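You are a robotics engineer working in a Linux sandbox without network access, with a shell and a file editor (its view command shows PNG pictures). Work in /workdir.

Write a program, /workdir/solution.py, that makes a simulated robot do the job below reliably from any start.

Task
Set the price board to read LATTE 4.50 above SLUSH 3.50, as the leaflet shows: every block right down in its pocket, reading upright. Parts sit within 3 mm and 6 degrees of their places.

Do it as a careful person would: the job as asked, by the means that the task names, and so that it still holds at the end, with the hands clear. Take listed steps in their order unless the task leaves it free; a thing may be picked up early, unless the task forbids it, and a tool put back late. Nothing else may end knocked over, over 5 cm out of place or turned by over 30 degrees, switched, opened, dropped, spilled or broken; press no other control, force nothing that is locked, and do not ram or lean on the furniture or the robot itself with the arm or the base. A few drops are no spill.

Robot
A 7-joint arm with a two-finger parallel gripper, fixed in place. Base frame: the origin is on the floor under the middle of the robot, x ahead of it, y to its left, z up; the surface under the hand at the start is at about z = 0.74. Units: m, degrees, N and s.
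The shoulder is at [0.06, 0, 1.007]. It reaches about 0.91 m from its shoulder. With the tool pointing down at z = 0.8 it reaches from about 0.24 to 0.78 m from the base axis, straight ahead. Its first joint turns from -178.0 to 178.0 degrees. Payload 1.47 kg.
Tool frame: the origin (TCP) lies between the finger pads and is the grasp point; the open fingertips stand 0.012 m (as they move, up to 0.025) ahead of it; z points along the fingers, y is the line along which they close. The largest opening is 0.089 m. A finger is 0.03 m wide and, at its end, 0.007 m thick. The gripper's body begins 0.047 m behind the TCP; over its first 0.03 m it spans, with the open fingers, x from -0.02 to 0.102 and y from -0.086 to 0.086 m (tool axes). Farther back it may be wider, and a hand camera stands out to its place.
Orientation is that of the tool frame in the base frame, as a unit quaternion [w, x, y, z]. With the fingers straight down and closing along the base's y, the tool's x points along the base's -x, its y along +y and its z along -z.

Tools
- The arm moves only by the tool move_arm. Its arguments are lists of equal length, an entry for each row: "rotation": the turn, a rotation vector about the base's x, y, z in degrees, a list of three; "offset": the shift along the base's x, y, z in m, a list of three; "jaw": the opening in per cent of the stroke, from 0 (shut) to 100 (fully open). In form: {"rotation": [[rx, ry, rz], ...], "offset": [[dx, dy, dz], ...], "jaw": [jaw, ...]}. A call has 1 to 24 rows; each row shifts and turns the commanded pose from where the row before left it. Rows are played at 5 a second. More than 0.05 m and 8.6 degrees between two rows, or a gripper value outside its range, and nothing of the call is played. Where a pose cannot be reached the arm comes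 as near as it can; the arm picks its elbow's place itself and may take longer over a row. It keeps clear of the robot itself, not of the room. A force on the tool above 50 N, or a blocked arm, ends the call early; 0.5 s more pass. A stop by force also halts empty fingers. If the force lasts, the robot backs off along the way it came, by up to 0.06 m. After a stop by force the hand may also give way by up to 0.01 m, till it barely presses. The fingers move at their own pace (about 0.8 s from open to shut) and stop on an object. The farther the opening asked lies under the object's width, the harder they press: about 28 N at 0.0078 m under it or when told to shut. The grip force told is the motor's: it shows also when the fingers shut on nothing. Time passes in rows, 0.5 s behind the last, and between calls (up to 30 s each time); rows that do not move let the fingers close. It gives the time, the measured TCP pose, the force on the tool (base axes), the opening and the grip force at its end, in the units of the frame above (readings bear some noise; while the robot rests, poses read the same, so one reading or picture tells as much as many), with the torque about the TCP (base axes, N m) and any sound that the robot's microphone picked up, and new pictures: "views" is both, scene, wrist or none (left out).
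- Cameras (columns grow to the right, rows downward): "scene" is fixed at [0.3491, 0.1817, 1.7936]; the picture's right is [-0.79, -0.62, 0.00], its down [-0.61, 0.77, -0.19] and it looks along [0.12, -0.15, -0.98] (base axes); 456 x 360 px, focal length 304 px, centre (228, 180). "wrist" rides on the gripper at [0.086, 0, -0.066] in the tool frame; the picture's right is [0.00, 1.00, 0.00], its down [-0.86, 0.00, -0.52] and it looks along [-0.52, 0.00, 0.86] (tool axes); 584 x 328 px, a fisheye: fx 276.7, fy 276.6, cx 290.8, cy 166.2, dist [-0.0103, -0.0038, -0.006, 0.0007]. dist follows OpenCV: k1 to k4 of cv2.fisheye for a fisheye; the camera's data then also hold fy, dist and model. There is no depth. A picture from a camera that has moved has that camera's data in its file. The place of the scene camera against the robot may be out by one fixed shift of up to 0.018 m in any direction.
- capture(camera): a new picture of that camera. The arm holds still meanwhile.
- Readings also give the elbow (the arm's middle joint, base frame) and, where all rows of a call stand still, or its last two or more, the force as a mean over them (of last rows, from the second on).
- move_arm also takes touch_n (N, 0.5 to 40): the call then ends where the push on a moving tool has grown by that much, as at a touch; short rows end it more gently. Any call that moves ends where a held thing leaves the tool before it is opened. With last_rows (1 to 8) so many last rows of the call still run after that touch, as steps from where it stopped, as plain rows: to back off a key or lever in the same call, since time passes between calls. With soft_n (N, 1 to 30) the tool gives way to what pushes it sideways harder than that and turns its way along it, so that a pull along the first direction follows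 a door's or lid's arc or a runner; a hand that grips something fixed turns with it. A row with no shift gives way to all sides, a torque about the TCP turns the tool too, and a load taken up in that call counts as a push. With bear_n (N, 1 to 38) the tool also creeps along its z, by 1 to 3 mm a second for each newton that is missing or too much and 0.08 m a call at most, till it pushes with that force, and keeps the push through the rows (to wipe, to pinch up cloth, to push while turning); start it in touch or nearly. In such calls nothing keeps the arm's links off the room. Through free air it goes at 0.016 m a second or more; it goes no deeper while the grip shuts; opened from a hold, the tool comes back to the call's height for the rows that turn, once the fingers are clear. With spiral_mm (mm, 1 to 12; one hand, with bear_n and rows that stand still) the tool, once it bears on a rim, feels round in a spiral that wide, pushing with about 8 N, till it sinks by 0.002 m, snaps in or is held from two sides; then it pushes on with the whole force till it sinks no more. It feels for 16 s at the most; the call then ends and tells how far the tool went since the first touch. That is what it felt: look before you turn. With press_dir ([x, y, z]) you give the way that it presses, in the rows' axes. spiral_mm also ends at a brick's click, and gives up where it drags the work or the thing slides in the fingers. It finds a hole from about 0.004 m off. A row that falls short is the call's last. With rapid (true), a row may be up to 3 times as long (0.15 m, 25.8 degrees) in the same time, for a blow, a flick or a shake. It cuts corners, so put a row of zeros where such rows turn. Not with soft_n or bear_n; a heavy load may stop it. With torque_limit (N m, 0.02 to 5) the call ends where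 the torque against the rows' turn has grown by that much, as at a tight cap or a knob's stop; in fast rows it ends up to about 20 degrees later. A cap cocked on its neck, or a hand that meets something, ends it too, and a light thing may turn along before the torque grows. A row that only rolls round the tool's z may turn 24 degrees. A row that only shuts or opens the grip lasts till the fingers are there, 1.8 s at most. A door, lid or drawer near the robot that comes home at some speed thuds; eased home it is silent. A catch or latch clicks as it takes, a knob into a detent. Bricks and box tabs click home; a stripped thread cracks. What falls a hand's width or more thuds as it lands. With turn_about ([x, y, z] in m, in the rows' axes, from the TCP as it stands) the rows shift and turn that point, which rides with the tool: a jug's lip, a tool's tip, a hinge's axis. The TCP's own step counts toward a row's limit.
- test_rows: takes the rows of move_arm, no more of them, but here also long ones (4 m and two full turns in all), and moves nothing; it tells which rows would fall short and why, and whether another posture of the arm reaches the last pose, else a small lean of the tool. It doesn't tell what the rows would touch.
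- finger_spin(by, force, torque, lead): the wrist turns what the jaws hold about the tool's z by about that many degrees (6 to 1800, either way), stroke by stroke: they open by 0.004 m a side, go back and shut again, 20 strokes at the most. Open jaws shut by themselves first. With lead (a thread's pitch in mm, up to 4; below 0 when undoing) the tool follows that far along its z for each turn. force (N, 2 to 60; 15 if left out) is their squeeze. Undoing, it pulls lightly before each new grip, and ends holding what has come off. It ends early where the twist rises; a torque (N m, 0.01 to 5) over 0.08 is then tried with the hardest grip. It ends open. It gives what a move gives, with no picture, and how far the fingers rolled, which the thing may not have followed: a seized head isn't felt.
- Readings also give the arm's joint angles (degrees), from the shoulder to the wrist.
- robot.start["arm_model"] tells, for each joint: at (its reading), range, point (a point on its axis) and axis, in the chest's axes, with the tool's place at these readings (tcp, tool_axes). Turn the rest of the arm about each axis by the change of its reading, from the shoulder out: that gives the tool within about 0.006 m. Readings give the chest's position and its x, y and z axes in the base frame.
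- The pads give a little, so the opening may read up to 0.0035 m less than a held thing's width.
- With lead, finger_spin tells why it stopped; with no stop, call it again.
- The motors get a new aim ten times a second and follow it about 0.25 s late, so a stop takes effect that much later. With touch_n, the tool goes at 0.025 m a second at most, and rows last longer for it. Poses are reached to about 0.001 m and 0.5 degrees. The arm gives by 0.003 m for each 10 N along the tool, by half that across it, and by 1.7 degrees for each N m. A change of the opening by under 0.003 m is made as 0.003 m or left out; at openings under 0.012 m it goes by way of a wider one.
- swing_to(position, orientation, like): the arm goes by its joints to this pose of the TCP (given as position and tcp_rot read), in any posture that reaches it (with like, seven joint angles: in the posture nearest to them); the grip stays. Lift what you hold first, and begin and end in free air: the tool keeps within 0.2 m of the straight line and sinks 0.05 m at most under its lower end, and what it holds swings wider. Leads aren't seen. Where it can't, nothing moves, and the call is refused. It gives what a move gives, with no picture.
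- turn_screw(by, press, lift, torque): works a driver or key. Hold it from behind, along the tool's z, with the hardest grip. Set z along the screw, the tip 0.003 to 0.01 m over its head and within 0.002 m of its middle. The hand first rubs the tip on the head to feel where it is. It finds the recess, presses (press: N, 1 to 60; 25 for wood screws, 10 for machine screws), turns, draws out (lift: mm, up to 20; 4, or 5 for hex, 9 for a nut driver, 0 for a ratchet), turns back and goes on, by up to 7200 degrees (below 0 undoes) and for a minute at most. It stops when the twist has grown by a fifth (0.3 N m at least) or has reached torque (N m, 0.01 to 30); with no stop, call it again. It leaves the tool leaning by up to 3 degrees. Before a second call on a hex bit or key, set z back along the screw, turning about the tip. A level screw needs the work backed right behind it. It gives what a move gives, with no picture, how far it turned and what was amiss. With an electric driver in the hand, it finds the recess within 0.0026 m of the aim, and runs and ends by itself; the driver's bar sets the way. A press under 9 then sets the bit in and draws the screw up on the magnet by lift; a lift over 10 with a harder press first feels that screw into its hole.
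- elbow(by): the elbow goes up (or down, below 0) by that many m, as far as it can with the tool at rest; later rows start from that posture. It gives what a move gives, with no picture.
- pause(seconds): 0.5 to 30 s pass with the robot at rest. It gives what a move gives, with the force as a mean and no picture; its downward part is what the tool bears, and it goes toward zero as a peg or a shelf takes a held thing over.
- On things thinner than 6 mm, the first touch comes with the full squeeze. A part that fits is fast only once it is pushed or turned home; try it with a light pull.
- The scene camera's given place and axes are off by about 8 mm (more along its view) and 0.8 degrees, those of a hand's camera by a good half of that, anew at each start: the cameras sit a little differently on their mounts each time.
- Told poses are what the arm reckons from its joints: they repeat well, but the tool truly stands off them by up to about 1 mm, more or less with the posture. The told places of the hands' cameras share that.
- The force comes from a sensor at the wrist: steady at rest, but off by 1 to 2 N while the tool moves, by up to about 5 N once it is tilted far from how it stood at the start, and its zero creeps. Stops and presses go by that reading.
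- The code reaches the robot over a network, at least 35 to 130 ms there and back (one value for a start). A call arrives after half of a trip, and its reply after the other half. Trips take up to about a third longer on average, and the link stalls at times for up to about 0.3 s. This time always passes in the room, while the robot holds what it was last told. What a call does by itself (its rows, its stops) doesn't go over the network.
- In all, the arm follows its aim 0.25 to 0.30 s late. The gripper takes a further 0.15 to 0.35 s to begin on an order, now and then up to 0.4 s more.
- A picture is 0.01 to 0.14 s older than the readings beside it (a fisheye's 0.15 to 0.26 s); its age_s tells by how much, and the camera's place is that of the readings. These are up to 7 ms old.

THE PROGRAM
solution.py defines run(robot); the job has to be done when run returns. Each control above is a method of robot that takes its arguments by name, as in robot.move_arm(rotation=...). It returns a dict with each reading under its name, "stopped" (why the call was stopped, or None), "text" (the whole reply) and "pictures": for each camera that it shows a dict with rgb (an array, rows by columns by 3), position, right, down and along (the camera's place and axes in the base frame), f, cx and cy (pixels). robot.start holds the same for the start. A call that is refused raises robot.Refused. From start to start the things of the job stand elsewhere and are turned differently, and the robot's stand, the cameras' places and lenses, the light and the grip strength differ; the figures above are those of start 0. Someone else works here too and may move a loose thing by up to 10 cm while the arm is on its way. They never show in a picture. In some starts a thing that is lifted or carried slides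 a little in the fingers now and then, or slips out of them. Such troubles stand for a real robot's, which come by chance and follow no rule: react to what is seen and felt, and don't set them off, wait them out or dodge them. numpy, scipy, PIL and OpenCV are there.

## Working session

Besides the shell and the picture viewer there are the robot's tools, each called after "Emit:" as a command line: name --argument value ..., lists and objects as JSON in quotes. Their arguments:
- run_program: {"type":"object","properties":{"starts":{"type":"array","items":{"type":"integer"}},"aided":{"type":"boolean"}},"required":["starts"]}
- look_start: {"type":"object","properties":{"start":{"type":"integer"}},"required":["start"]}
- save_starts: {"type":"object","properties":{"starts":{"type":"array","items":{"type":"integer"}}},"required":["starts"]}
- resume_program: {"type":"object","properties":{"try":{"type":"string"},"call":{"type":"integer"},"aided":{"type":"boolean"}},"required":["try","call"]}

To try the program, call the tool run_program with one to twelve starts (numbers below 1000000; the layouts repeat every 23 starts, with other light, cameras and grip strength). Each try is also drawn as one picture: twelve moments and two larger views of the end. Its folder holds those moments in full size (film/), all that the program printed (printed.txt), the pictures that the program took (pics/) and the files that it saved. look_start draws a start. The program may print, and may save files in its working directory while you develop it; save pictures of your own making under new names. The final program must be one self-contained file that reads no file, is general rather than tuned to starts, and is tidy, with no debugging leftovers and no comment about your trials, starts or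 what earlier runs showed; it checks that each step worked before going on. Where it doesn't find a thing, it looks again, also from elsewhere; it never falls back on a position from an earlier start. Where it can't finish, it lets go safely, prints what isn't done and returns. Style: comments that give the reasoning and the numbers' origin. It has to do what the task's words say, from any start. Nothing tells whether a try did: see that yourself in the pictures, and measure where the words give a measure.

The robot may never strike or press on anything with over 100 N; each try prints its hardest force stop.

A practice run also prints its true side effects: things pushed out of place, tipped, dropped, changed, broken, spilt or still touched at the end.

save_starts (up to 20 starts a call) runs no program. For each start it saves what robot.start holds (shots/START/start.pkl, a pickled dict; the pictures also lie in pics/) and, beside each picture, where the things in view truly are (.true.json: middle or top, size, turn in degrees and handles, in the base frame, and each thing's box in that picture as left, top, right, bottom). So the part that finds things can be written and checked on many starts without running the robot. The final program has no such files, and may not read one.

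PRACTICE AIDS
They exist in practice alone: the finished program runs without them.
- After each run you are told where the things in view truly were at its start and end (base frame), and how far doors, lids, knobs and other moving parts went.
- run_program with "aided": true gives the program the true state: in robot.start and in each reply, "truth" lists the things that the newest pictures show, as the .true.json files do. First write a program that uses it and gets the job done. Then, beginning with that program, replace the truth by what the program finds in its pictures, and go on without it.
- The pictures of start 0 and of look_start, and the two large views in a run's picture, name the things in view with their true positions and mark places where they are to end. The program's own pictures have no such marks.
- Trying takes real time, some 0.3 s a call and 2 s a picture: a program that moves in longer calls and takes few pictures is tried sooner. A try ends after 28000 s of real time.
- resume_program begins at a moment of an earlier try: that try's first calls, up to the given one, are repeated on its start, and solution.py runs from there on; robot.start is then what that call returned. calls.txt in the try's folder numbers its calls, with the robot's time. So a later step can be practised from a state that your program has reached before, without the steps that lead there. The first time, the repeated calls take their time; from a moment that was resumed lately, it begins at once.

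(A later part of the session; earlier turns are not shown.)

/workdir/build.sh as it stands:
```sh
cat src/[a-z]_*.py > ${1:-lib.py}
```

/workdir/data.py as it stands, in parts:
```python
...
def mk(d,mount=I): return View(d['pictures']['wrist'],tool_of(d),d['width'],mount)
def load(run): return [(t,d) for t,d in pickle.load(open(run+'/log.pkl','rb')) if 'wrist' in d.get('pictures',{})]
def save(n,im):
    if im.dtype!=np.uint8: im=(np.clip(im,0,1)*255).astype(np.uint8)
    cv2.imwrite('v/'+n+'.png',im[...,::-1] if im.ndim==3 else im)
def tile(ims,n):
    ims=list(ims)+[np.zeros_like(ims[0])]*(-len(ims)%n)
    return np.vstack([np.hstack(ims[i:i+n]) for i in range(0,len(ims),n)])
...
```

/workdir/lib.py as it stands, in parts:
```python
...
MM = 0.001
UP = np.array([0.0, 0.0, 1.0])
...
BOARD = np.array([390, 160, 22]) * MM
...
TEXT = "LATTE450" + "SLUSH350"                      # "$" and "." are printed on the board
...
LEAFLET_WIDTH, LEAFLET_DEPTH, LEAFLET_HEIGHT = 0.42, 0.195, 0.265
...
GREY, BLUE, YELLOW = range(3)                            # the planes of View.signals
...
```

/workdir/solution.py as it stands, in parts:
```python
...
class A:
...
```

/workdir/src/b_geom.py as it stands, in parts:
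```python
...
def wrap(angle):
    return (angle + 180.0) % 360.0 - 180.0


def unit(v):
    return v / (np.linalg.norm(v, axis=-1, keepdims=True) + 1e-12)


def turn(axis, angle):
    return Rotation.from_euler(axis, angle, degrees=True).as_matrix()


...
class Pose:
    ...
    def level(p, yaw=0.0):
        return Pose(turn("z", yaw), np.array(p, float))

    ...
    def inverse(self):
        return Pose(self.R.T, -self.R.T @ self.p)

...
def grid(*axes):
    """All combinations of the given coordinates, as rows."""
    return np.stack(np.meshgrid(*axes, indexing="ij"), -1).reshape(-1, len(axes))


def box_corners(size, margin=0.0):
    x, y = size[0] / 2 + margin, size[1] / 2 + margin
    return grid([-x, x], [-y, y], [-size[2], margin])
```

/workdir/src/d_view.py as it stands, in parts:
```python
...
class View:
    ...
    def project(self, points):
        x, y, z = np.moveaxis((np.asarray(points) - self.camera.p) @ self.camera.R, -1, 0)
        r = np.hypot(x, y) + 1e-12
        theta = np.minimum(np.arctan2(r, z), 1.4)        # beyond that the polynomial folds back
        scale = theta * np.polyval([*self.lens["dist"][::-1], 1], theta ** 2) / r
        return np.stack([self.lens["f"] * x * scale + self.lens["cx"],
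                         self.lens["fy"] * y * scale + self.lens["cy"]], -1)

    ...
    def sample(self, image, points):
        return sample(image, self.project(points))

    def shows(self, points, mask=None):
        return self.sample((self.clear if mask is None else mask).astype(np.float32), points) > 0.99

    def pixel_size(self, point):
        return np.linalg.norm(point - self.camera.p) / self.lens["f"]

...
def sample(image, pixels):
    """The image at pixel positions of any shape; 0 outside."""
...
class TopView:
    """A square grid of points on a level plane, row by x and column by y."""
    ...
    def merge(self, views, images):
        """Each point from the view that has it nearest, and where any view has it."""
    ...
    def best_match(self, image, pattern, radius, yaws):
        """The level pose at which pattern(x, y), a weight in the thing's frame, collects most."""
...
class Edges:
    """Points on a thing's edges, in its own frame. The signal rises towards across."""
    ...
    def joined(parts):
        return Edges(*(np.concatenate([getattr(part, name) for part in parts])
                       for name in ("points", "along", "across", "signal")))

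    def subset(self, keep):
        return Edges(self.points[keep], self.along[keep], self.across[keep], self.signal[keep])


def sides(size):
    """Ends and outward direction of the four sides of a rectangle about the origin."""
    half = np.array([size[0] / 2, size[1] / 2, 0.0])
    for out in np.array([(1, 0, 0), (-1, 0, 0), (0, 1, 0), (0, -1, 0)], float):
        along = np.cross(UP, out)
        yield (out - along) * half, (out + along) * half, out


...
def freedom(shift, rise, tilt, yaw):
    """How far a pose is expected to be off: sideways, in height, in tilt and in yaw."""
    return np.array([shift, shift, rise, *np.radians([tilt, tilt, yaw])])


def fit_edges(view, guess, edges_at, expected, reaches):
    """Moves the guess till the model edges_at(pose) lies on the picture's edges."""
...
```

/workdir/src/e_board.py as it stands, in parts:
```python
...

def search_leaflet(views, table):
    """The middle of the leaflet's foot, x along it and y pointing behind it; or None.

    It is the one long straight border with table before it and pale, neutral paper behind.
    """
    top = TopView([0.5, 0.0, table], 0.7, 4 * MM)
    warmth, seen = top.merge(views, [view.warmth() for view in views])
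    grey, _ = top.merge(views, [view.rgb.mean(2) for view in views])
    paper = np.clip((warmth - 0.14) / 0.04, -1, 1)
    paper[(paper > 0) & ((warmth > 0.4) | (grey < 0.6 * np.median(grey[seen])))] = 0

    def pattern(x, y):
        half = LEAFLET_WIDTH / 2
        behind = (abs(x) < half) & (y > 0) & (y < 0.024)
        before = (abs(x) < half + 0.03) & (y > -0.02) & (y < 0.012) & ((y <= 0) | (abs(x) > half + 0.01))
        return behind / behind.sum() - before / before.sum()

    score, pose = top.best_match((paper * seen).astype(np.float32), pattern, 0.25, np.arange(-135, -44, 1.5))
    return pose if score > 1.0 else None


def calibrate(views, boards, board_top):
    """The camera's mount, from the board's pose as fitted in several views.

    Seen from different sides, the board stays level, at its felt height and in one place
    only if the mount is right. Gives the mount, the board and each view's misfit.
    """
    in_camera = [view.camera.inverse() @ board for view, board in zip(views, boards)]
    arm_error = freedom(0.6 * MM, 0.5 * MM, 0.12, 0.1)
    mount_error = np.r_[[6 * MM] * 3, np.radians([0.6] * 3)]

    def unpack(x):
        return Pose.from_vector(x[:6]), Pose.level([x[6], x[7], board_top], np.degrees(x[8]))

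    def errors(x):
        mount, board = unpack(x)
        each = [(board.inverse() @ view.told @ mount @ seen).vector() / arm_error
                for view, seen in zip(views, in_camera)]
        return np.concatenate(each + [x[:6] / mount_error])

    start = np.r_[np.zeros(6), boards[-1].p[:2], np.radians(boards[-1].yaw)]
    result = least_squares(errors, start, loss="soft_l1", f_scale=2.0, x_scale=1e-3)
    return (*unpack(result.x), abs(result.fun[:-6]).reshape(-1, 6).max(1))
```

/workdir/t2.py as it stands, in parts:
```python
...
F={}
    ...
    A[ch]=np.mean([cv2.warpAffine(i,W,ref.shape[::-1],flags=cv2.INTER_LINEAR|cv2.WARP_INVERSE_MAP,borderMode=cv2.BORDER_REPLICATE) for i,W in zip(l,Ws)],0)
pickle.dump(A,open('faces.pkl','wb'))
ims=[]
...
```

View /workdir/v/a.png

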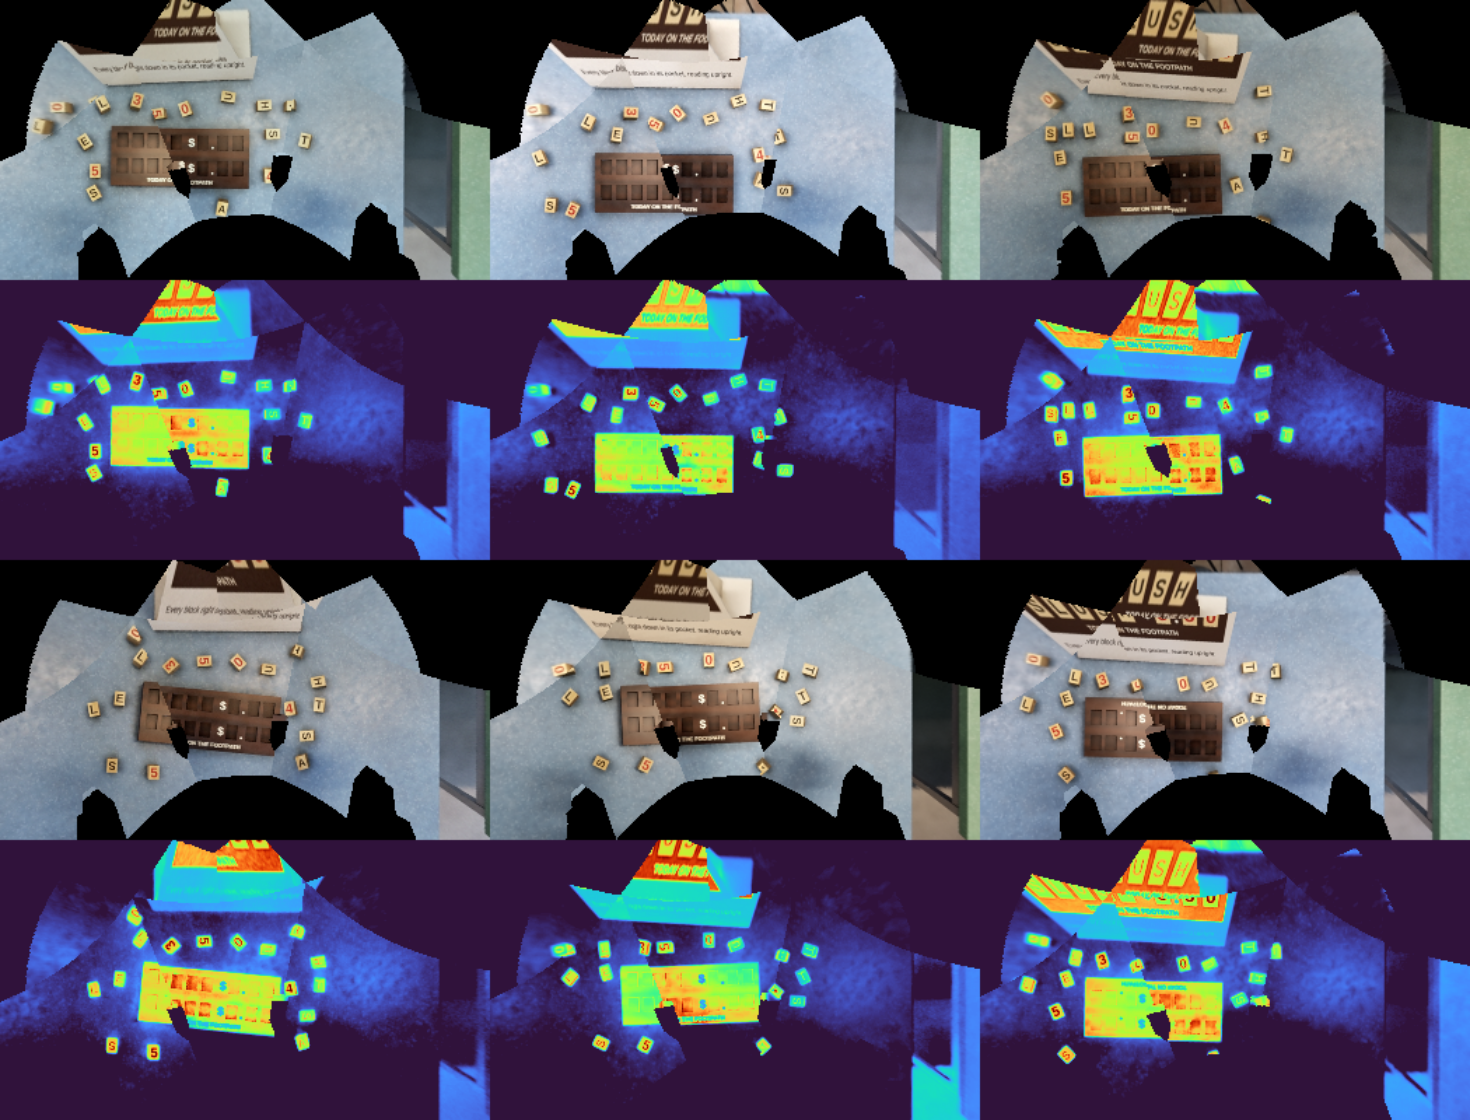

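View /workdir/v/b.png

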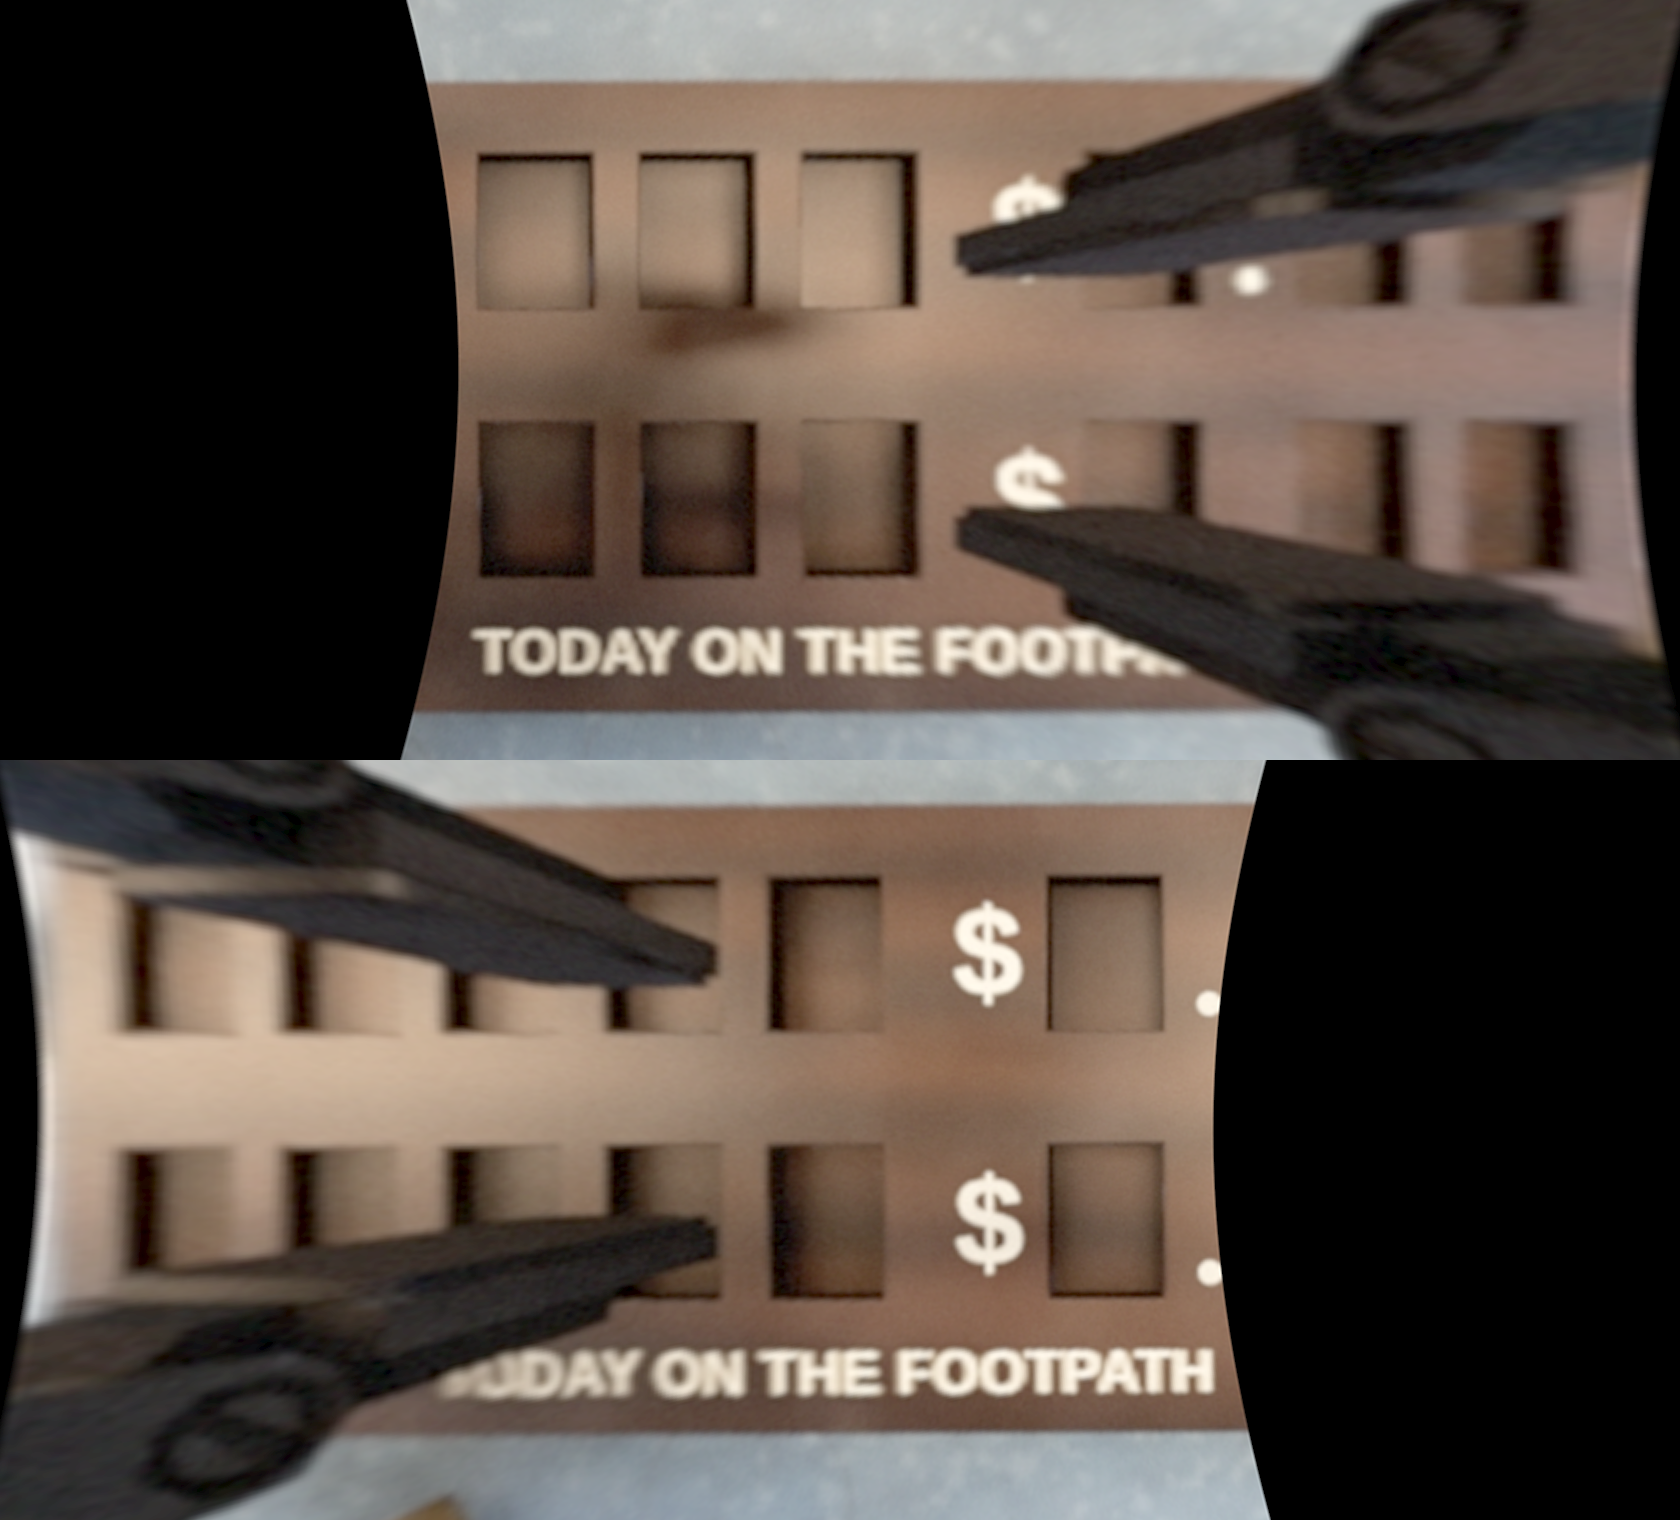

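```bash
cd /workdir; python3 - <<'EOF'
s=open('t2.py').read()
s=s[:s.index("ims=[]\nfor run")]+s[s.index("# faces"):s.index("A={}")]
s+='''
pickle.dump(F,open('F.pkl','wb'))
ims=[]
for ch in sorted(F):
    l=[cv2.resize(np.clip(i/np.percentile(i[50:-50,50:-50],75)*.85,0,1)**.6,None,fx=.25,fy=.25,interpolation=cv2.INTER_AREA) for i in F[ch]]
    ims+=l+[l[0]*0]*(18-len(l))
save('b',tile(ims,18))
'''
open('t2.py','w').write(s)
EOF
python3 t2.py
```

```text
{'T': 17, 'H': 10, '4': 10, 'S': 18, 'U': 6, 'A': 9, '5': 14, '3': 9, 'L': 15, 'E': 7, '0': 8}
```

View /workdir/v/b.png

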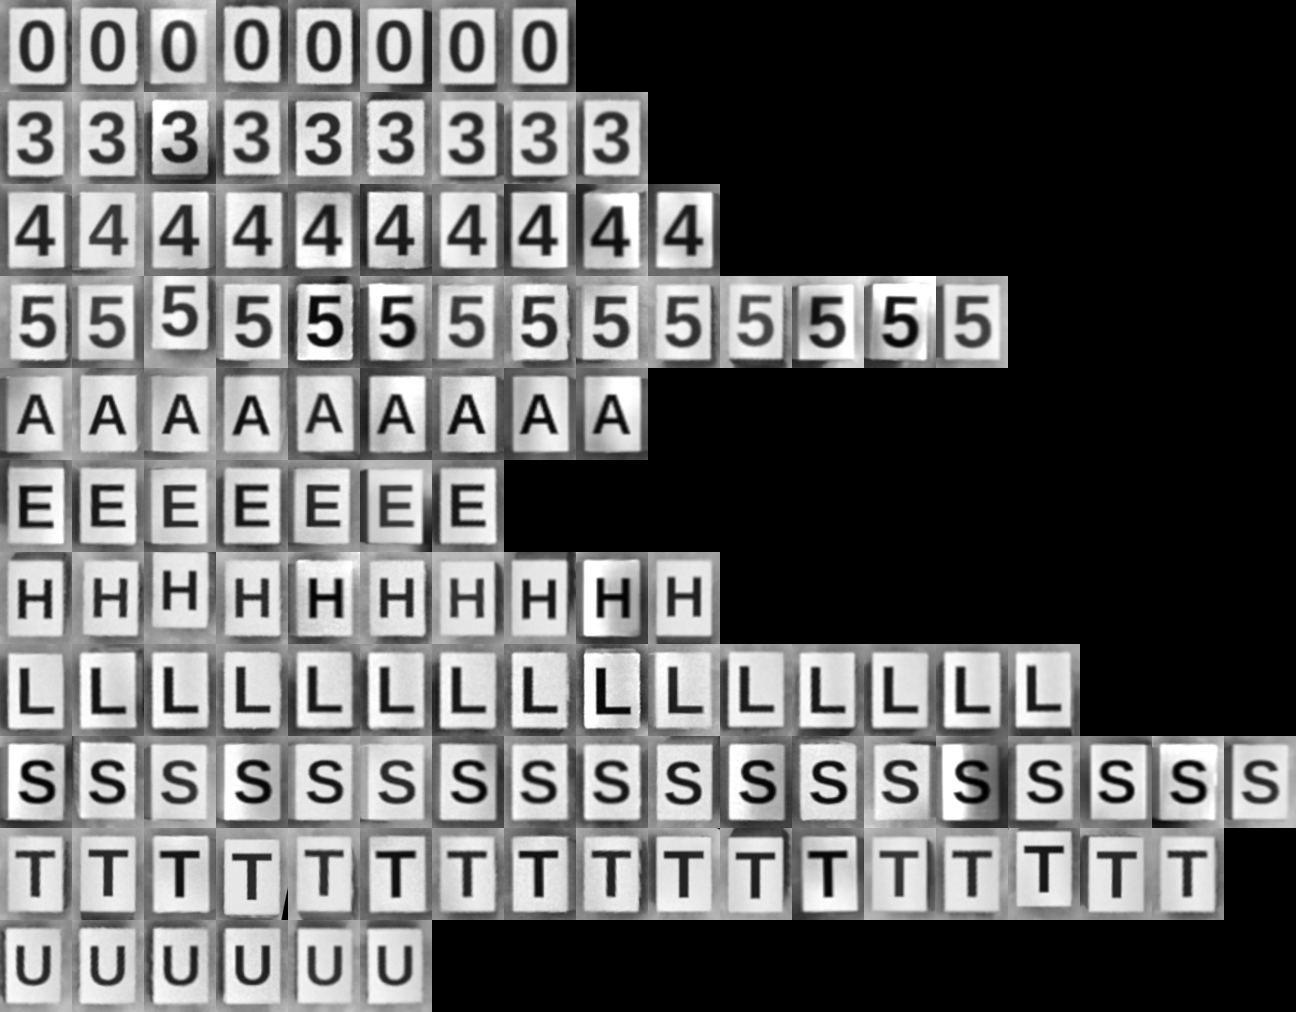

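```bash
cd /workdir; cat > t3.py <<'EOF'
from data import *
from scipy.ndimage import map_coordinates
F=pickle.load(open('F.pkl','rb')); A={}; OUT={}; ims=[]
sl=(slice(66,-66),slice(62,-62)); o=np.array([62,66.])
for ch,l in sorted(F.items()):
    l=[(i/np.percentile(i[50:-50,50:-50],75)).astype(np.float32) for i in l]; ref=np.median(l,0).astype(np.float32)
    for it in range(3):
        Ws=[]
        for i in l:
            r=cv2.matchTemplate(i,ref[sl].copy(),cv2.TM_CCOEFF_NORMED); y,x=np.unravel_index(r.argmax(),r.shape)
            W=cv2.findTransformECC(ref[sl].copy(),i,np.float32([[1,0,x],[0,1,y]]),cv2.MOTION_AFFINE,(3,50,1e-5),None,5)[1]
            Ws.append(np.vstack([np.c_[W[:,:2],W[:,2]-W[:,:2]@o],[0,0,1]]))
        m=np.eye(3); m[:2,:2]=np.median([W[:2,:2] for W in Ws],0); c=np.array([144,184.]); m[:2,2]=np.median([W[:2]@[*c,1] for W in Ws],0)-m[:2,:2]@c
        al=[cv2.warpAffine(i,(W@np.linalg.inv(m))[:2],ref.shape[::-1],flags=cv2.INTER_LINEAR|cv2.WARP_INVERSE_MAP,borderMode=cv2.BORDER_REPLICATE) for i,W in zip(l,Ws)]
        ref=np.mean(al,0)
    ink=np.percentile(ref[sl],3); bg=cv2.GaussianBlur(cv2.morphologyEx(ref,cv2.MORPH_CLOSE,np.ones((61,61))),(0,0),6)
    def edge(p,lo,hi,s):
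        g=s*gaussian_filter1d(p,3,order=1); i=lo+g[lo:hi].argmax(); return i+.5*(g[i-1]-g[i+1])/(g[i-1]-2*g[i]+g[i+1])
    px=ref[80:-80].mean(0); py=ref[:,70:-70].mean(1)
    L,R_,T,B=edge(px,15,50,1),edge(px,240,275,-1),edge(py,15,50,1),edge(py,320,355,-1)
    n=(ref-ink)/(np.percentile(ref[sl],70)-ink); mk_=np.zeros(ref.shape,np.uint8); mk_[sl]=n[sl]<.5
    big=cv2.resize(np.where(cv2.dilate(mk_,np.ones((9,9)))>0,n,1).astype(np.float32),None,fx=4,fy=4,interpolation=cv2.INTER_CUBIC)<.5
    cs,_=cv2.findContours(big.astype(np.uint8),cv2.RETR_LIST,cv2.CHAIN_APPROX_NONE)
    cs=[((c[:,0]+.5)/4-.5-[(L+R_)/2,(T+B)/2])*[1,-1]/8 for c in sorted(cs,key=len,reverse=True) if len(c)>100]
    lo,hi=cs[0].min(0),cs[0].max(0)
    print(ch,'face %.2f %.2f'%((R_-L)/8,(B-T)/8),'ink centre',np.round((lo+hi)/2,2),'size',np.round(hi-lo,2))
    OUT[ch]=cs; A[ch]=ref
pickle.dump(OUT,open('contours.pkl','wb')); pickle.dump(A,open('faces.pkl','wb'))
EOF
python3 t3.py
```

```text
0 face 27.52 37.51 ink centre [-0.27 -0.06] size [17.5  25.97]
3 face 27.51 37.27 ink centre [-0.32  0.07] size [18.22 26.28]
4 face 27.54 37.65 ink centre [-0.63 -0.05] size [19.84 25.78]
5 face 27.39 37.50 ink centre [0.23 0.13] size [18.22 25.84]
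A face 27.57 37.62 ink centre [-0.69 -0.16] size [18.88 20.19]
E face 27.46 37.30 ink centre [0.21 0.07] size [17.31 21.44]
H face 27.28 37.54 ink centre [-0.11  0.07] size [16.94 19.88]
L face 27.56 37.36 ink centre [0.51 0.01] size [17.34 23.25]
S face 27.89 37.58 ink centre [ 0.29 -0.  ] size [18.25 22.  ]
T face 27.40 37.44 ink centre [-0.18  0.07] size [20.   23.31]
U face 27.18 37.36 ink centre [0.08 0.22] size [17.28 20.12]
```

```bash
cd /workdir; cat > t4.py <<'EOF'
from data import *
import textwrap
OUT=pickle.load(open('contours.pkl','rb')); A=pickle.load(open('faces.pkl','rb'))
G={}
for ch,cs in OUT.items():
    G[ch]=[]
    for c in cs:
        eps=.8 if ch in 'LATEH4' else .3
        v=cv2.approxPolyDP(c.astype(np.float32),eps,True)[:,0]
        idx=sorted(int(np.linalg.norm(c-p,axis=1).argmin()) for p in v); n=len(c)
        lines=[]
        for i,j in zip(idx,idx[1:]+[idx[0]+n]):
            seg=c[np.arange(i,j+1)%n]; L=np.linalg.norm(seg[0]-seg[-1])
            if L<1.6: continue
            k=len(seg)//5 if ch in 'LATEH4' else len(seg)//12; seg=seg[k:len(seg)-k]; m=seg.mean(0); d=np.linalg.svd(seg-m)[2][0]
            if ch in 'LATEH4':
                lim=.3 if L<5 else .04
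                if abs(d[0])<lim: d=np.array([0,1.])
                if abs(d[1])<lim: d=np.array([1.,0])
            lines.append((m,d,c[j%n]))
        P=[]
        for (m,d,e),(m2,d2,_) in zip(lines,lines[1:]+lines[:1]):
            Mx=np.c_[d,-d2]
            if abs(np.linalg.det(Mx))<.12:
                if ch not in 'LATEH4': P.append(e)
                continue
            P.append(m+d*np.linalg.solve(Mx,m2-m)[0])
        G[ch].append(np.round(np.array(P)*10).astype(int))
pickle.dump(G,open('glyphs.pkl','wb'))
ims=[]
for ch in sorted(G):
    im=(np.dstack([np.clip(A[ch]*.85,0,1)**.6]*3)*255).astype(np.uint8)
    for p in G[ch]:
        q=np.round((p*[.8,-.8]+[144,184])*16).astype(np.int32); cv2.polylines(im,[q],True,(255,0,0),1,cv2.LINE_AA,4)
        for a in q: cv2.circle(im,tuple(a),32,(0,160,0),-1,cv2.LINE_AA,4)
    ims.append(im[50:-50,40:-40]); print(ch,[len(p) for p in G[ch]],end=' ')
save('b',tile(ims,6))
EOF
python3 t4.py
```

```text
0 [16, 14] 3 [40] 4 [11, 3] 5 [28] A [8, 3] E [13] H [12] L [6] S [32] T [8] U [17] 
```

View /workdir/v/b.png

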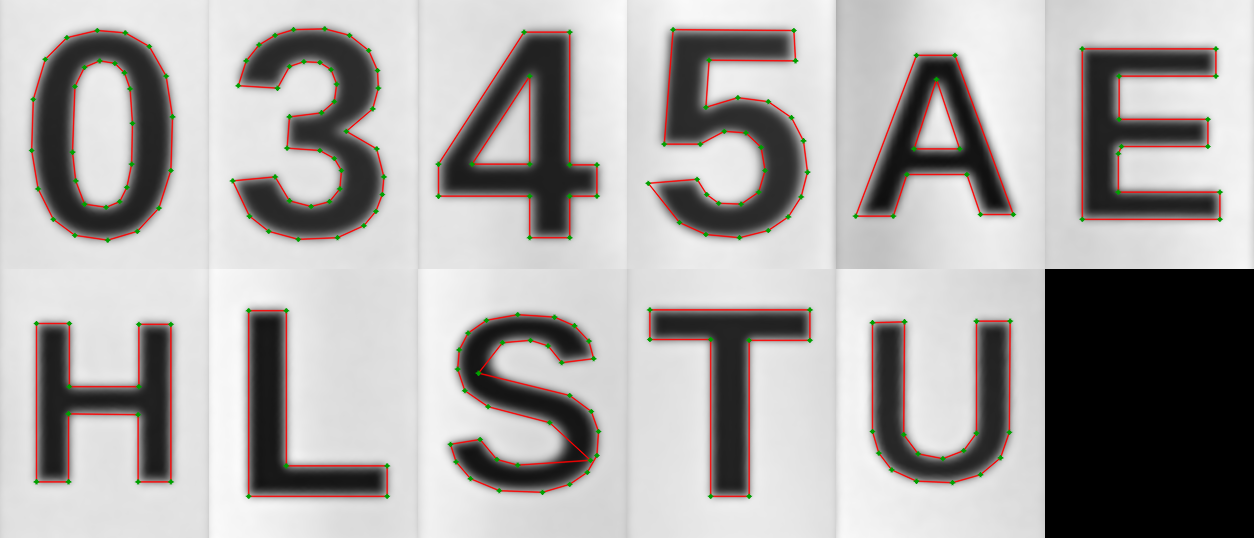

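```bash
cd /workdir; sed -i "s/if L<1.6: continue/if L<(1.9 if ch in 'LATEH4' else .7): continue/" t4.py; cat >> t4.py <<'EOF'
txt='''
# The glyphs' outlines (then their holes) in 0.1 mm on the block's face, traced from
# averaged close-ups. The S is wider in its lower bowl, which tells which way up it is.
GLYPHS = {
'''
for ch in 'LATESUH4530':
    s=' / '.join(' '.join('%d,%d'%tuple(p) for p in poly) for poly in G[ch])
    ls=textwrap.wrap(s,92)
    txt+='    "%s": '%ch+'\n         '.join('"%s%s"'%(l,' ' if i<len(ls)-1 else '') for i,l in enumerate(ls))+',\n'
txt+='}\nSAME_UPSIDE_DOWN = "H0"\n\n'
open('src/a_iglyphs.py','w').write(txt.lstrip('\n'))
EOF
python3 t4.py; echo
cat > src/f_blocks.py <<'EOF'

# ------------------------------------------------------------------------- the blocks
FACE = np.array([27.5, 37.5]) * MM                       # the top's flat part; its edges are rounded
PRINT_AREA = np.array([24, 32]) * MM                     # holds every glyph, clear of those edges


class Glyph:
    """One character: its ink as a picture, and its outline as edge points."""
    STEP, HALF = 0.25 * MM, 120                          # the ink picture's pixel and half size

    def __init__(self, outlines):
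        loops = [np.array([[*map(int, point.split(",")), 0] for point in loop.split()]) * 0.1 * MM
                 for loop in outlines.split("/")]
        ink = np.zeros((2 * self.HALF + 1,) * 2, np.uint8)
        cv2.fillPoly(ink, [np.round(self.pixels(loop) * 16).astype(np.int32) for loop in loops], 1, shift=4)
        self.ink = ink.astype(np.float32)
        self.middle = (np.argwhere(ink).mean(0)[::-1] - self.HALF) * self.STEP
        lines = []
        for loop in loops:
            for start, end in zip(loop, np.roll(loop, -1, 0)):
                out = np.cross(UP, unit(end - start))
                if sample(self.ink, self.pixels((start + end) / 2 + 0.6 * MM * out)) > 0.5:
                    out = -out
                count = max(1, round(np.linalg.norm(end - start) / (2.5 * MM)) - 1)
                lines.append(Edges.line(start, end, out, GREY, count))
        self.edges = Edges.joined(lines)

    def pixels(self, points):
        return points[..., :2] / self.STEP + self.HALF

    def ink_at(self, points, blur):
        return sample(cv2.GaussianBlur(self.ink, (0, 0), blur / self.STEP), self.pixels(points))


ALPHABET = {char: Glyph(outlines) for char, outlines in GLYPHS.items()}


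@dataclass
class Block:
    char: str
    pose: Pose
    likeness: float             # correlation of the face with its glyph, 1 at best
    lead: float                 # the next best reading's misfit over this one's
    distance: float             # from the camera that saw it


class FirstGuess:
    """Every glyph at every 5 degrees about its ink's middle, to compare with a top view."""
    HALF = 24                                            # 1 mm pixels

    def __init__(self):
        ticks = np.arange(-self.HALF, self.HALF + 1) * MM
        around = grid(ticks, ticks, [0.0])
        self.names, inks, areas = [], [], []
        for char, glyph in ALPHABET.items():
            yaws = np.arange(0, 180 if char in SAME_UPSIDE_DOWN else 360, 5)
            local = np.stack([around @ turn("z", yaw) for yaw in yaws]) + [*glyph.middle, 0]
            self.names += [(char, yaw) for yaw in yaws]
            inks.append(glyph.ink_at(local, 1.3 * MM))
            areas.append((abs(local[..., :2]) < PRINT_AREA / 2).all(-1))
        self.areas = np.concatenate(areas).astype(np.float32)
        self.counts = self.areas.sum(1)
        inks = np.concatenate(inks) * self.areas
        self.inks = unit((inks - (inks.sum(1) / self.counts)[:, None]) * self.areas).astype(np.float32)

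    def readings(self, patch):
        """The likeliest (char, yaw) pairs for a patch about a blot of ink."""
        patch = patch.ravel()
        variance = self.areas @ patch ** 2 - (self.areas @ patch) ** 2 / self.counts
        scores = -(self.inks @ patch) / np.sqrt(np.maximum(variance, 1e-9))
        chosen = []
        for k in np.argsort(-scores)[:40]:
            char, yaw = self.names[k]
            is_new = all(char != c or abs(wrap(yaw - y)) > 30 for c, y in chosen)
            if is_new and scores[k] > max(0.55, scores.max() - 0.15) and len(chosen) < 4:
                chosen.append((char, yaw))
        return chosen


FIRST_GUESS = FirstGuess()


def likeness(view, char, pose):
    """How well the face at that pose agrees with the glyph, apart from uneven light."""
    points = grid(*(np.arange(-size / 2, size / 2, 0.5 * MM) for size in PRINT_AREA), [0.0])
    green = view.sample(view.rgb[..., 1] ** 2.2, pose(points))
    x, y = points[:, :2].T / PRINT_AREA[:, None]
    light = np.column_stack([np.ones_like(x), x, y, x * x, y * y])
    ink = ALPHABET[char].ink_at(points, 1.2 * view.pixel_size(pose.p))

    def left_over(model):
        return np.linalg.norm(green - model @ np.linalg.lstsq(model, green, rcond=None)[0])

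    unexplained = left_over(np.column_stack([light, light[:, :3] * ink[:, None]])) / (left_over(light) + 1e-9)
    return np.sqrt(max(0.0, 1 - unexplained ** 2))


def fit_block(view, char, guess, expected, reaches, mask=None):
    """Fits the glyph's outline and those edges of the face that stand against the background."""
    rim = Edges.joined([Edges.line(a, b, -out, YELLOW, 8) for a, b, out in sides(FACE)])

    def edges_at(pose):
        averted = ((pose.inverse()(view.camera.p) - rim.points) * rim.across).sum(1) > 0
        edges = Edges.joined([ALPHABET[char].edges, rim.subset(averted)])
        return edges.subset(view.shows(pose(edges.points), mask))

    return fit_edges(view, guess, edges_at, expected, reaches)


def read_block(view, readings, expected, mask=None):
    """The best of several (char, rough pose) readings of one face, or None if none is good."""
    fitted = []
    for char, guess in readings:
        reach = np.clip(2.5 * MM / view.pixel_size(guess.p), 2.0, 5.0)
        pose = fit_block(view, char, guess, expected, (reach, reach, 2, 1.5), mask).pose
        fitted.append((likeness(view, char, pose), char, pose))
    fitted.sort(key=lambda entry: -entry[0])
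    if not fitted or fitted[0][0] < 0.9:
        return None
    score, char, pose = fitted[0]
    lead = (1 - (fitted[1][0] if len(fitted) > 1 else 0)) / (1 - score + 1e-6)
    return Block(char, pose, score, lead, np.linalg.norm(pose.p - view.camera.p))


def find_blocks(view, middle, half_size, expected, wanted=lambda point: True, mask=None):
    """Reads the faces that lie about level with middle, within half_size of it."""
    top = TopView(middle, half_size, MM)
    pixels = view.project(top.points)
    green = sample(view.rgb[..., 1], pixels)
    mask = view.clear if mask is None else mask
    # Red and black ink are both dark in green; closing the strokes over gives the bare wood.
    bare = cv2.morphologyEx(green, cv2.MORPH_CLOSE, cv2.getStructuringElement(cv2.MORPH_ELLIPSE, (9, 9)))
    wooden = cv2.dilate(sample(view.warmth(), pixels), np.ones((7, 7))) > 0.2
    pale = bare > 0.6 * np.median(view.rgb[..., 1][view.clear])
    ink = (green < 0.75 * bare) & wooden & pale & (sample(mask.astype(np.float32), pixels) > 0.99)
    _, _, stats, middles = cv2.connectedComponentsWithStats(ink.astype(np.uint8))
    blocks, size = [], 2 * FIRST_GUESS.HALF + 1
    for (_, _, width, height, area), (column, row) in zip(stats[1:], middles[1:]):
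        point = top.points[0, 0] + np.array([row, column, 0]) * MM
        if not (50 < area < 500 and 10 < min(width, height) and max(width, height) < 40 and wanted(point)):
            continue
        if unit(view.camera.p - point)[2] < 0.55:        # too aslant to read
            continue
        readings = []
        for char, yaw in FIRST_GUESS.readings(cv2.getRectSubPix(green, (size, size), (column, row))):
            guess = Pose.level(point, yaw) @ Pose.level([*-ALPHABET[char].middle, 0])
            readings.append((char, guess))
        block = read_block(view, readings, expected, mask)
        if block and view.shows(block.pose(box_corners([*PRINT_AREA, 0])), mask).all():
            blocks.append(block)
    return blocks

EOF
python3 - <<'EOF'
s=open('/workdir/src/e_board.py').read()
i=s.index('def search_leaflet'); j=s.index('def calibrate')
s=s[:i]+'''def search_leaflet(views, board, table):
    """The middle of the leaflet's foot, x along it and y pointing behind it; or None.

    Off the board, it is the one straight step of that length from the table's colour to paper.
    """
    top = TopView([0.5, 0.0, table], 0.7, 4 * MM)
    warmth, seen = top.merge(views, [view.warmth() for view in views])
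    seen &= (abs(board.inverse()(top.points)[..., :2]) > BOARD[:2] / 2 + 0.03).any(-1)
    warmth = cv2.GaussianBlur(np.minimum(warmth, 0.3), (0, 0), 0.7)
    step = np.roll(warmth, -2, 0) - np.roll(warmth, 2, 0)
    step = np.clip(step / 0.08, -1, 1) * cv2.erode(seen.astype(np.uint8), np.ones((7, 7)))

    def pattern(x, y):
        line = np.maximum(0, 1 - abs(y) / 0.006)
        foot, past = line * (abs(x) < LEAFLET_WIDTH / 2), line * (abs(abs(x) - LEAFLET_WIDTH / 2 - 0.02) < 0.02)
        return (foot - past) / foot.sum()

    score, pose = top.best_match(step.astype(np.float32), pattern, 0.26, np.arange(-130, -49, 1.0))
    return pose if score > 0.5 else None


'''+s[j:]
open('/workdir/src/e_board.py','w').write(s)
EOF
sh build.sh
cat > t5.py <<'EOF'
from data import *
import json,time
M=pickle.load(open('mounts.pkl','rb')); E=[]
for run in sorted(glob.glob('runs/007_*')):
    L=load(run); t0=time.time()
    T=json.load(open('shots/%s/pics/000_scene.true.json'%run.split('start')[1]))['things'][1:]
    lab={tuple(x['centre']):TEXT[i] for i,x in enumerate(T)}
    lf=search_leaflet([mk(d,M[run][0]) for t,d in L if t=='survey'],M[run][1],.74)
    tl=[x for t,d in L for x in d['truth'] if x['name']=='leaflet']
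    allb={tuple(x['centre']):x for t,d in L for x in d['truth'] if 'block' in x['name']}
    print(run,'leaf',lf and (np.round(lf([0,.0965,0]),3),round(lf.yaw,1)),tl and (tl[0]['centre'],tl[0]['yaw']),'gap',lf and np.round(sorted(-lf.inverse()(c)[1] for c in allb if abs(lf.inverse()(c)[0])<.26)[:2],3))
    n=miss=0
    for t,d in L[1:]:
        v=mk(d,M[run][0]); bs=find_blocks(v,[*v.camera.p[:2],.758],.3,freedom(.003,.002,1,4))
        for b in bs:
            x=min(allb.values(),key=lambda x:np.linalg.norm(b.pose.p[:2]-x['centre'][:2])); ch=lab.get(tuple(x['centre']),'?')
            e=b.pose.p-x['centre']-.009*UP; ey=wrap(b.pose.yaw-x['yaw'])
            if b.char in 'H0': ey=wrap(2*ey)/2
            if np.linalg.norm(e)>.005 or abs(ey)>4 or ch not in (b.char,'?'): print('  BAD',t,ch,b.char,np.round(e*1e3,1),round(ey),round(b.likeness,3),round(b.lead,2),round(b.distance,2))
            else: E.append([*e*1e3,ey,b.likeness,b.lead if b.char=='S' else np.nan,b.distance,b.pose.tilt])
        for c,x in allb.items():
            g=Pose.level(np.add(c,.009*UP),x['yaw'])
            if x in d['truth'] and unit(v.camera.p-g.p)[2]>.6 and v.shows(g(box_corners([*FACE,0]))).all() and abs(g.p-v.camera.p)[:2].max()<.28:
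                n+=1
                if not any(np.linalg.norm(b.pose.p-g.p)<.01 for b in bs): miss+=1; print('  miss',t,lab.get(c),np.round(np.linalg.norm(v.camera.p-g.p),2),round(unit(v.camera.p-g.p)[2],2))
    print('  ',n,miss,round((time.time()-t0)/len(L),2))
E=np.array(E)
for lo,hi in ((0,.2),(.2,.3),(.3,1)):
    e=E[(E[:,6]>lo)&(E[:,6]<hi)]; print(len(e),np.round(np.nanmean(e,0),3),np.round(np.nanstd(e,0)[:4],2),np.round(np.nanmin(e,0)[4:6],3))
EOF
python3 t5.py
```

```text
0 [16, 15] 3 [45] 4 [11, 3] 5 [37] A [8, 3] E [12] H [12] L [6] S [39] T [8] U [21] 
runs/007_start1 leaf (array([0.896, 0.189, 0.74 ]), np.float64(-87.0)) [] gap [0.05 0.05]
  BAD survey 5 0 [ 14.5 -74.3  -2.7] -79 0.989 91.43 0.34
  BAD survey 5 0 [ 11.1 -76.2  -1.7] -79 0.969 32.31 0.42
  BAD cal 5 0 [ 13.2 -76.5  -1.4] -79 0.988 86.62 0.25
  BAD cal 5 0 [ 14.2 -77.4  -1.8] -79 0.992 118.23 0.25
  BAD cal A A [-4.6  0.3 -2.7] 0 0.974 37.88 0.25
  BAD cal 5 0 [ 14.8 -74.3  -2.9] -79 0.984 64.18 0.24
  BAD cal 5 0 [ 13.1 -76.7   0.3] -79 0.987 74.17 0.23
  BAD block S S [ 2.   4.9 -2.8] -1 0.973 2.29 0.24
  BAD far 5 0 [ 14.4 -72.7  -2.3] -79 0.984 62.2 0.28
  BAD far 5 5 [-0.9  5.6 -1. ] -1 0.982 54.61 0.27
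  BAD far 5 0 [ 12.9 -71.   -1.2] -79 0.989 90.5 0.22
  BAD far 3 3 [-0.6  8.5 -2.1] 0 0.97 33.58 0.33
  BAD far 5 0 [ 13.  -76.8  -0.1] -79 0.99 101.25 0.2
   74 0 0.09
runs/007_start13 leaf (array([0.88 , 0.198, 0.74 ]), np.float64(-91.0)) [] gap [0.033 0.077]
  BAD survey 5 0 [ 31.4 -63.2  -2.8] -22 0.99 97.92 0.33
  BAD survey 5 0 [ 28.3 -63.8  -1.8] -22 0.98 48.89 0.42
  BAD cal 5 0 [ 31.8 -66.4  -2.2] -23 0.987 79.44 0.29
  BAD cal 5 0 [ 31.1 -64.9  -1.4] -23 0.986 70.11 0.26
  BAD cal 5 0 [ 31.2 -64.4  -0.9] -23 0.987 76.59 0.26
  BAD far 5 0 [ 32.1 -62.1  -1.5] -22 0.982 57.08 0.3
  BAD far 5 0 [ 31.2 -62.6  -2.4] -23 0.99 98.54 0.24
  BAD far T T [-2.4 -4.8 -1.6] -1 0.98 49.25 0.27
  BAD far 5 0 [ 31.6 -64.5  -2.6] -23 0.988 82.51 0.2
  BAD far T T [-1.5 -5.6 -1.8] 0 0.98 50.45 0.24
  BAD far H H [ 0.1 -5.  -2.5] 0 0.967 30.01 0.2
  BAD far U U [-1.7 -4.8 -1.9] -1 0.979 46.73 0.23
  BAD far 5 0 [ 29.8 -65.5   0.5] -22 0.989 91.95 0.19
  BAD far U U [-2.4 -4.8 -1.9] 0 0.969 32.23 0.29
  BAD far 5 0 [ 29.7 -66.1  -1.7] -22 0.99 95.81 0.22
  BAD far 5 0 [ 29.8 -67.7  -1.3] -21 0.983 59.16 0.31
  BAD far 3 3 [ 0.8 -5.6 -2.5] 0 0.987 74.45 0.21
  BAD far E E [-0.2 -4.8 -1.6] -1 0.981 53.35 0.28
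  BAD far L L [ 1.6 -4.5 -2.8] -1 0.987 79.91 0.24
  BAD block L L [ 3.5 -3.6 -2.2] 0 0.985 68.65 0.19
   68 0 0.1
runs/007_start18 leaf (array([0.848, 0.173, 0.74 ]), np.float64(-94.0)) ([0.851, 0.175, 0.873], -94.0) gap [0.054 0.058]
   86 0 0.1
runs/007_start3 leaf (array([0.929, 0.052, 0.74 ]), np.float64(-90.0)) [] gap [0.06  0.081]
  BAD survey U 0 [19.8 82.6 -1.7] -41 0.989 88.18 0.33
  BAD cal U 0 [20.  80.8 -1.6] -41 0.989 94.57 0.29
  BAD cal U 0 [20.6 83.1 -2. ] -41 0.987 76.46 0.25
  BAD far U 0 [20.8 85.5 -1.7] -39 0.976 41.38 0.3
  BAD far U 0 [19.5 84.6 -2.1] -40 0.984 63.42 0.25
  BAD far U 0 [20.4 85.1 -2.4] -41 0.985 66.18 0.2
  BAD far U 0 [19.6 80.8 -1.1] -41 0.989 93.41 0.2
  BAD far U 0 [19.3 81.9 -1.9] -40 0.989 87.26 0.25
  BAD far U 0 [18.5 81.5 -1.5] -39 0.97 33.74 0.32
   73 0 0.1
runs/007_start5 leaf (array([0.892, 0.163, 0.74 ]), np.float64(-93.0)) [] gap [0.052 0.069]
  BAD survey U 0 [13.  76.  -2.6] 68 0.988 80.61 0.34
  BAD survey U 0 [11.3 75.6 -0.3] 67 0.967 14.35 0.48
  BAD cal U 0 [12.8 75.  -0.5] 68 0.99 101.15 0.27
  BAD cal U 0 [13.4 73.4 -1.8] 68 0.989 89.17 0.28
  BAD cal U 0 [14.  75.2 -3.2] 68 0.987 76.78 0.24
  BAD cal U 0 [13.3 75.3 -1.5] 68 0.983 58.52 0.24
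  BAD far U 0 [13.6 79.3 -2.2] 68 0.978 46.15 0.29
  BAD far U 0 [12.7 75.9 -2. ] 68 0.99 98.05 0.2
  BAD far U 0 [12.2 74.8 -2.1] 68 0.991 106.2 0.22
  BAD far 0 0 [-0.2  5.6 -1.9] 0 0.979 46.54 0.3
  BAD far U 0 [12.2 75.  -2.3] 68 0.99 104.97 0.26
  BAD far 5 5 [ 0.4 -3.9 -3.1] 0 0.987 78.6 0.25
   76 0 0.11
runs/007_start6 leaf (array([0.84 , 0.207, 0.74 ]), np.float64(-93.0)) [] gap [0.053 0.058]
  BAD survey U 0 [ 0.8 72.8 -2.7] 78 0.992 129.12 0.33
  BAD survey U 0 [-1.4 69.6 -1.6] 78 0.977 43.01 0.44
  BAD cal U 0 [ 1.4 69.9 -1.8] 78 0.991 114.82 0.27
  BAD cal U 0 [ 1.  68.2 -2.2] 78 0.987 75.53 0.29
  BAD cal U 0 [ 1.6 71.4 -0.3] 78 0.99 95.3 0.23
  BAD far U 0 [ 1.2 74.5 -2. ] 79 0.973 36.77 0.32
  BAD far U 0 [ 1.7 74.9 -1.5] 78 0.991 107.28 0.26
  BAD block T T [ 0.3 -5.8 -1.8] 0 0.992 117.99 0.22
  BAD far U 0 [ 0.5 72.7 -2.1] 78 0.992 124.15 0.2
  BAD block U 0 [-0.4 68.2 -1.2] 79 0.986 69.09 0.24
  BAD far U 0 [-0.  71.3 -1.7] 79 0.987 79.83 0.3
   75 0 0.11
146 [-0.285 -0.357 -0.933 -0.227  0.985  5.059  0.174  0.688] [1.02 1.36 0.83 0.4 ] [0.905 1.465]
176 [ 0.353 -0.041 -1.759 -0.225  0.983  3.481  0.245  1.007] [1.43 2.06 0.83 0.46] [0.917 1.799]
179 [ 0.029  0.006 -1.441 -0.264  0.975  2.934  0.358  0.83 ] [1.23 1.61 0.68 0.65] [0.936 1.736]
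```

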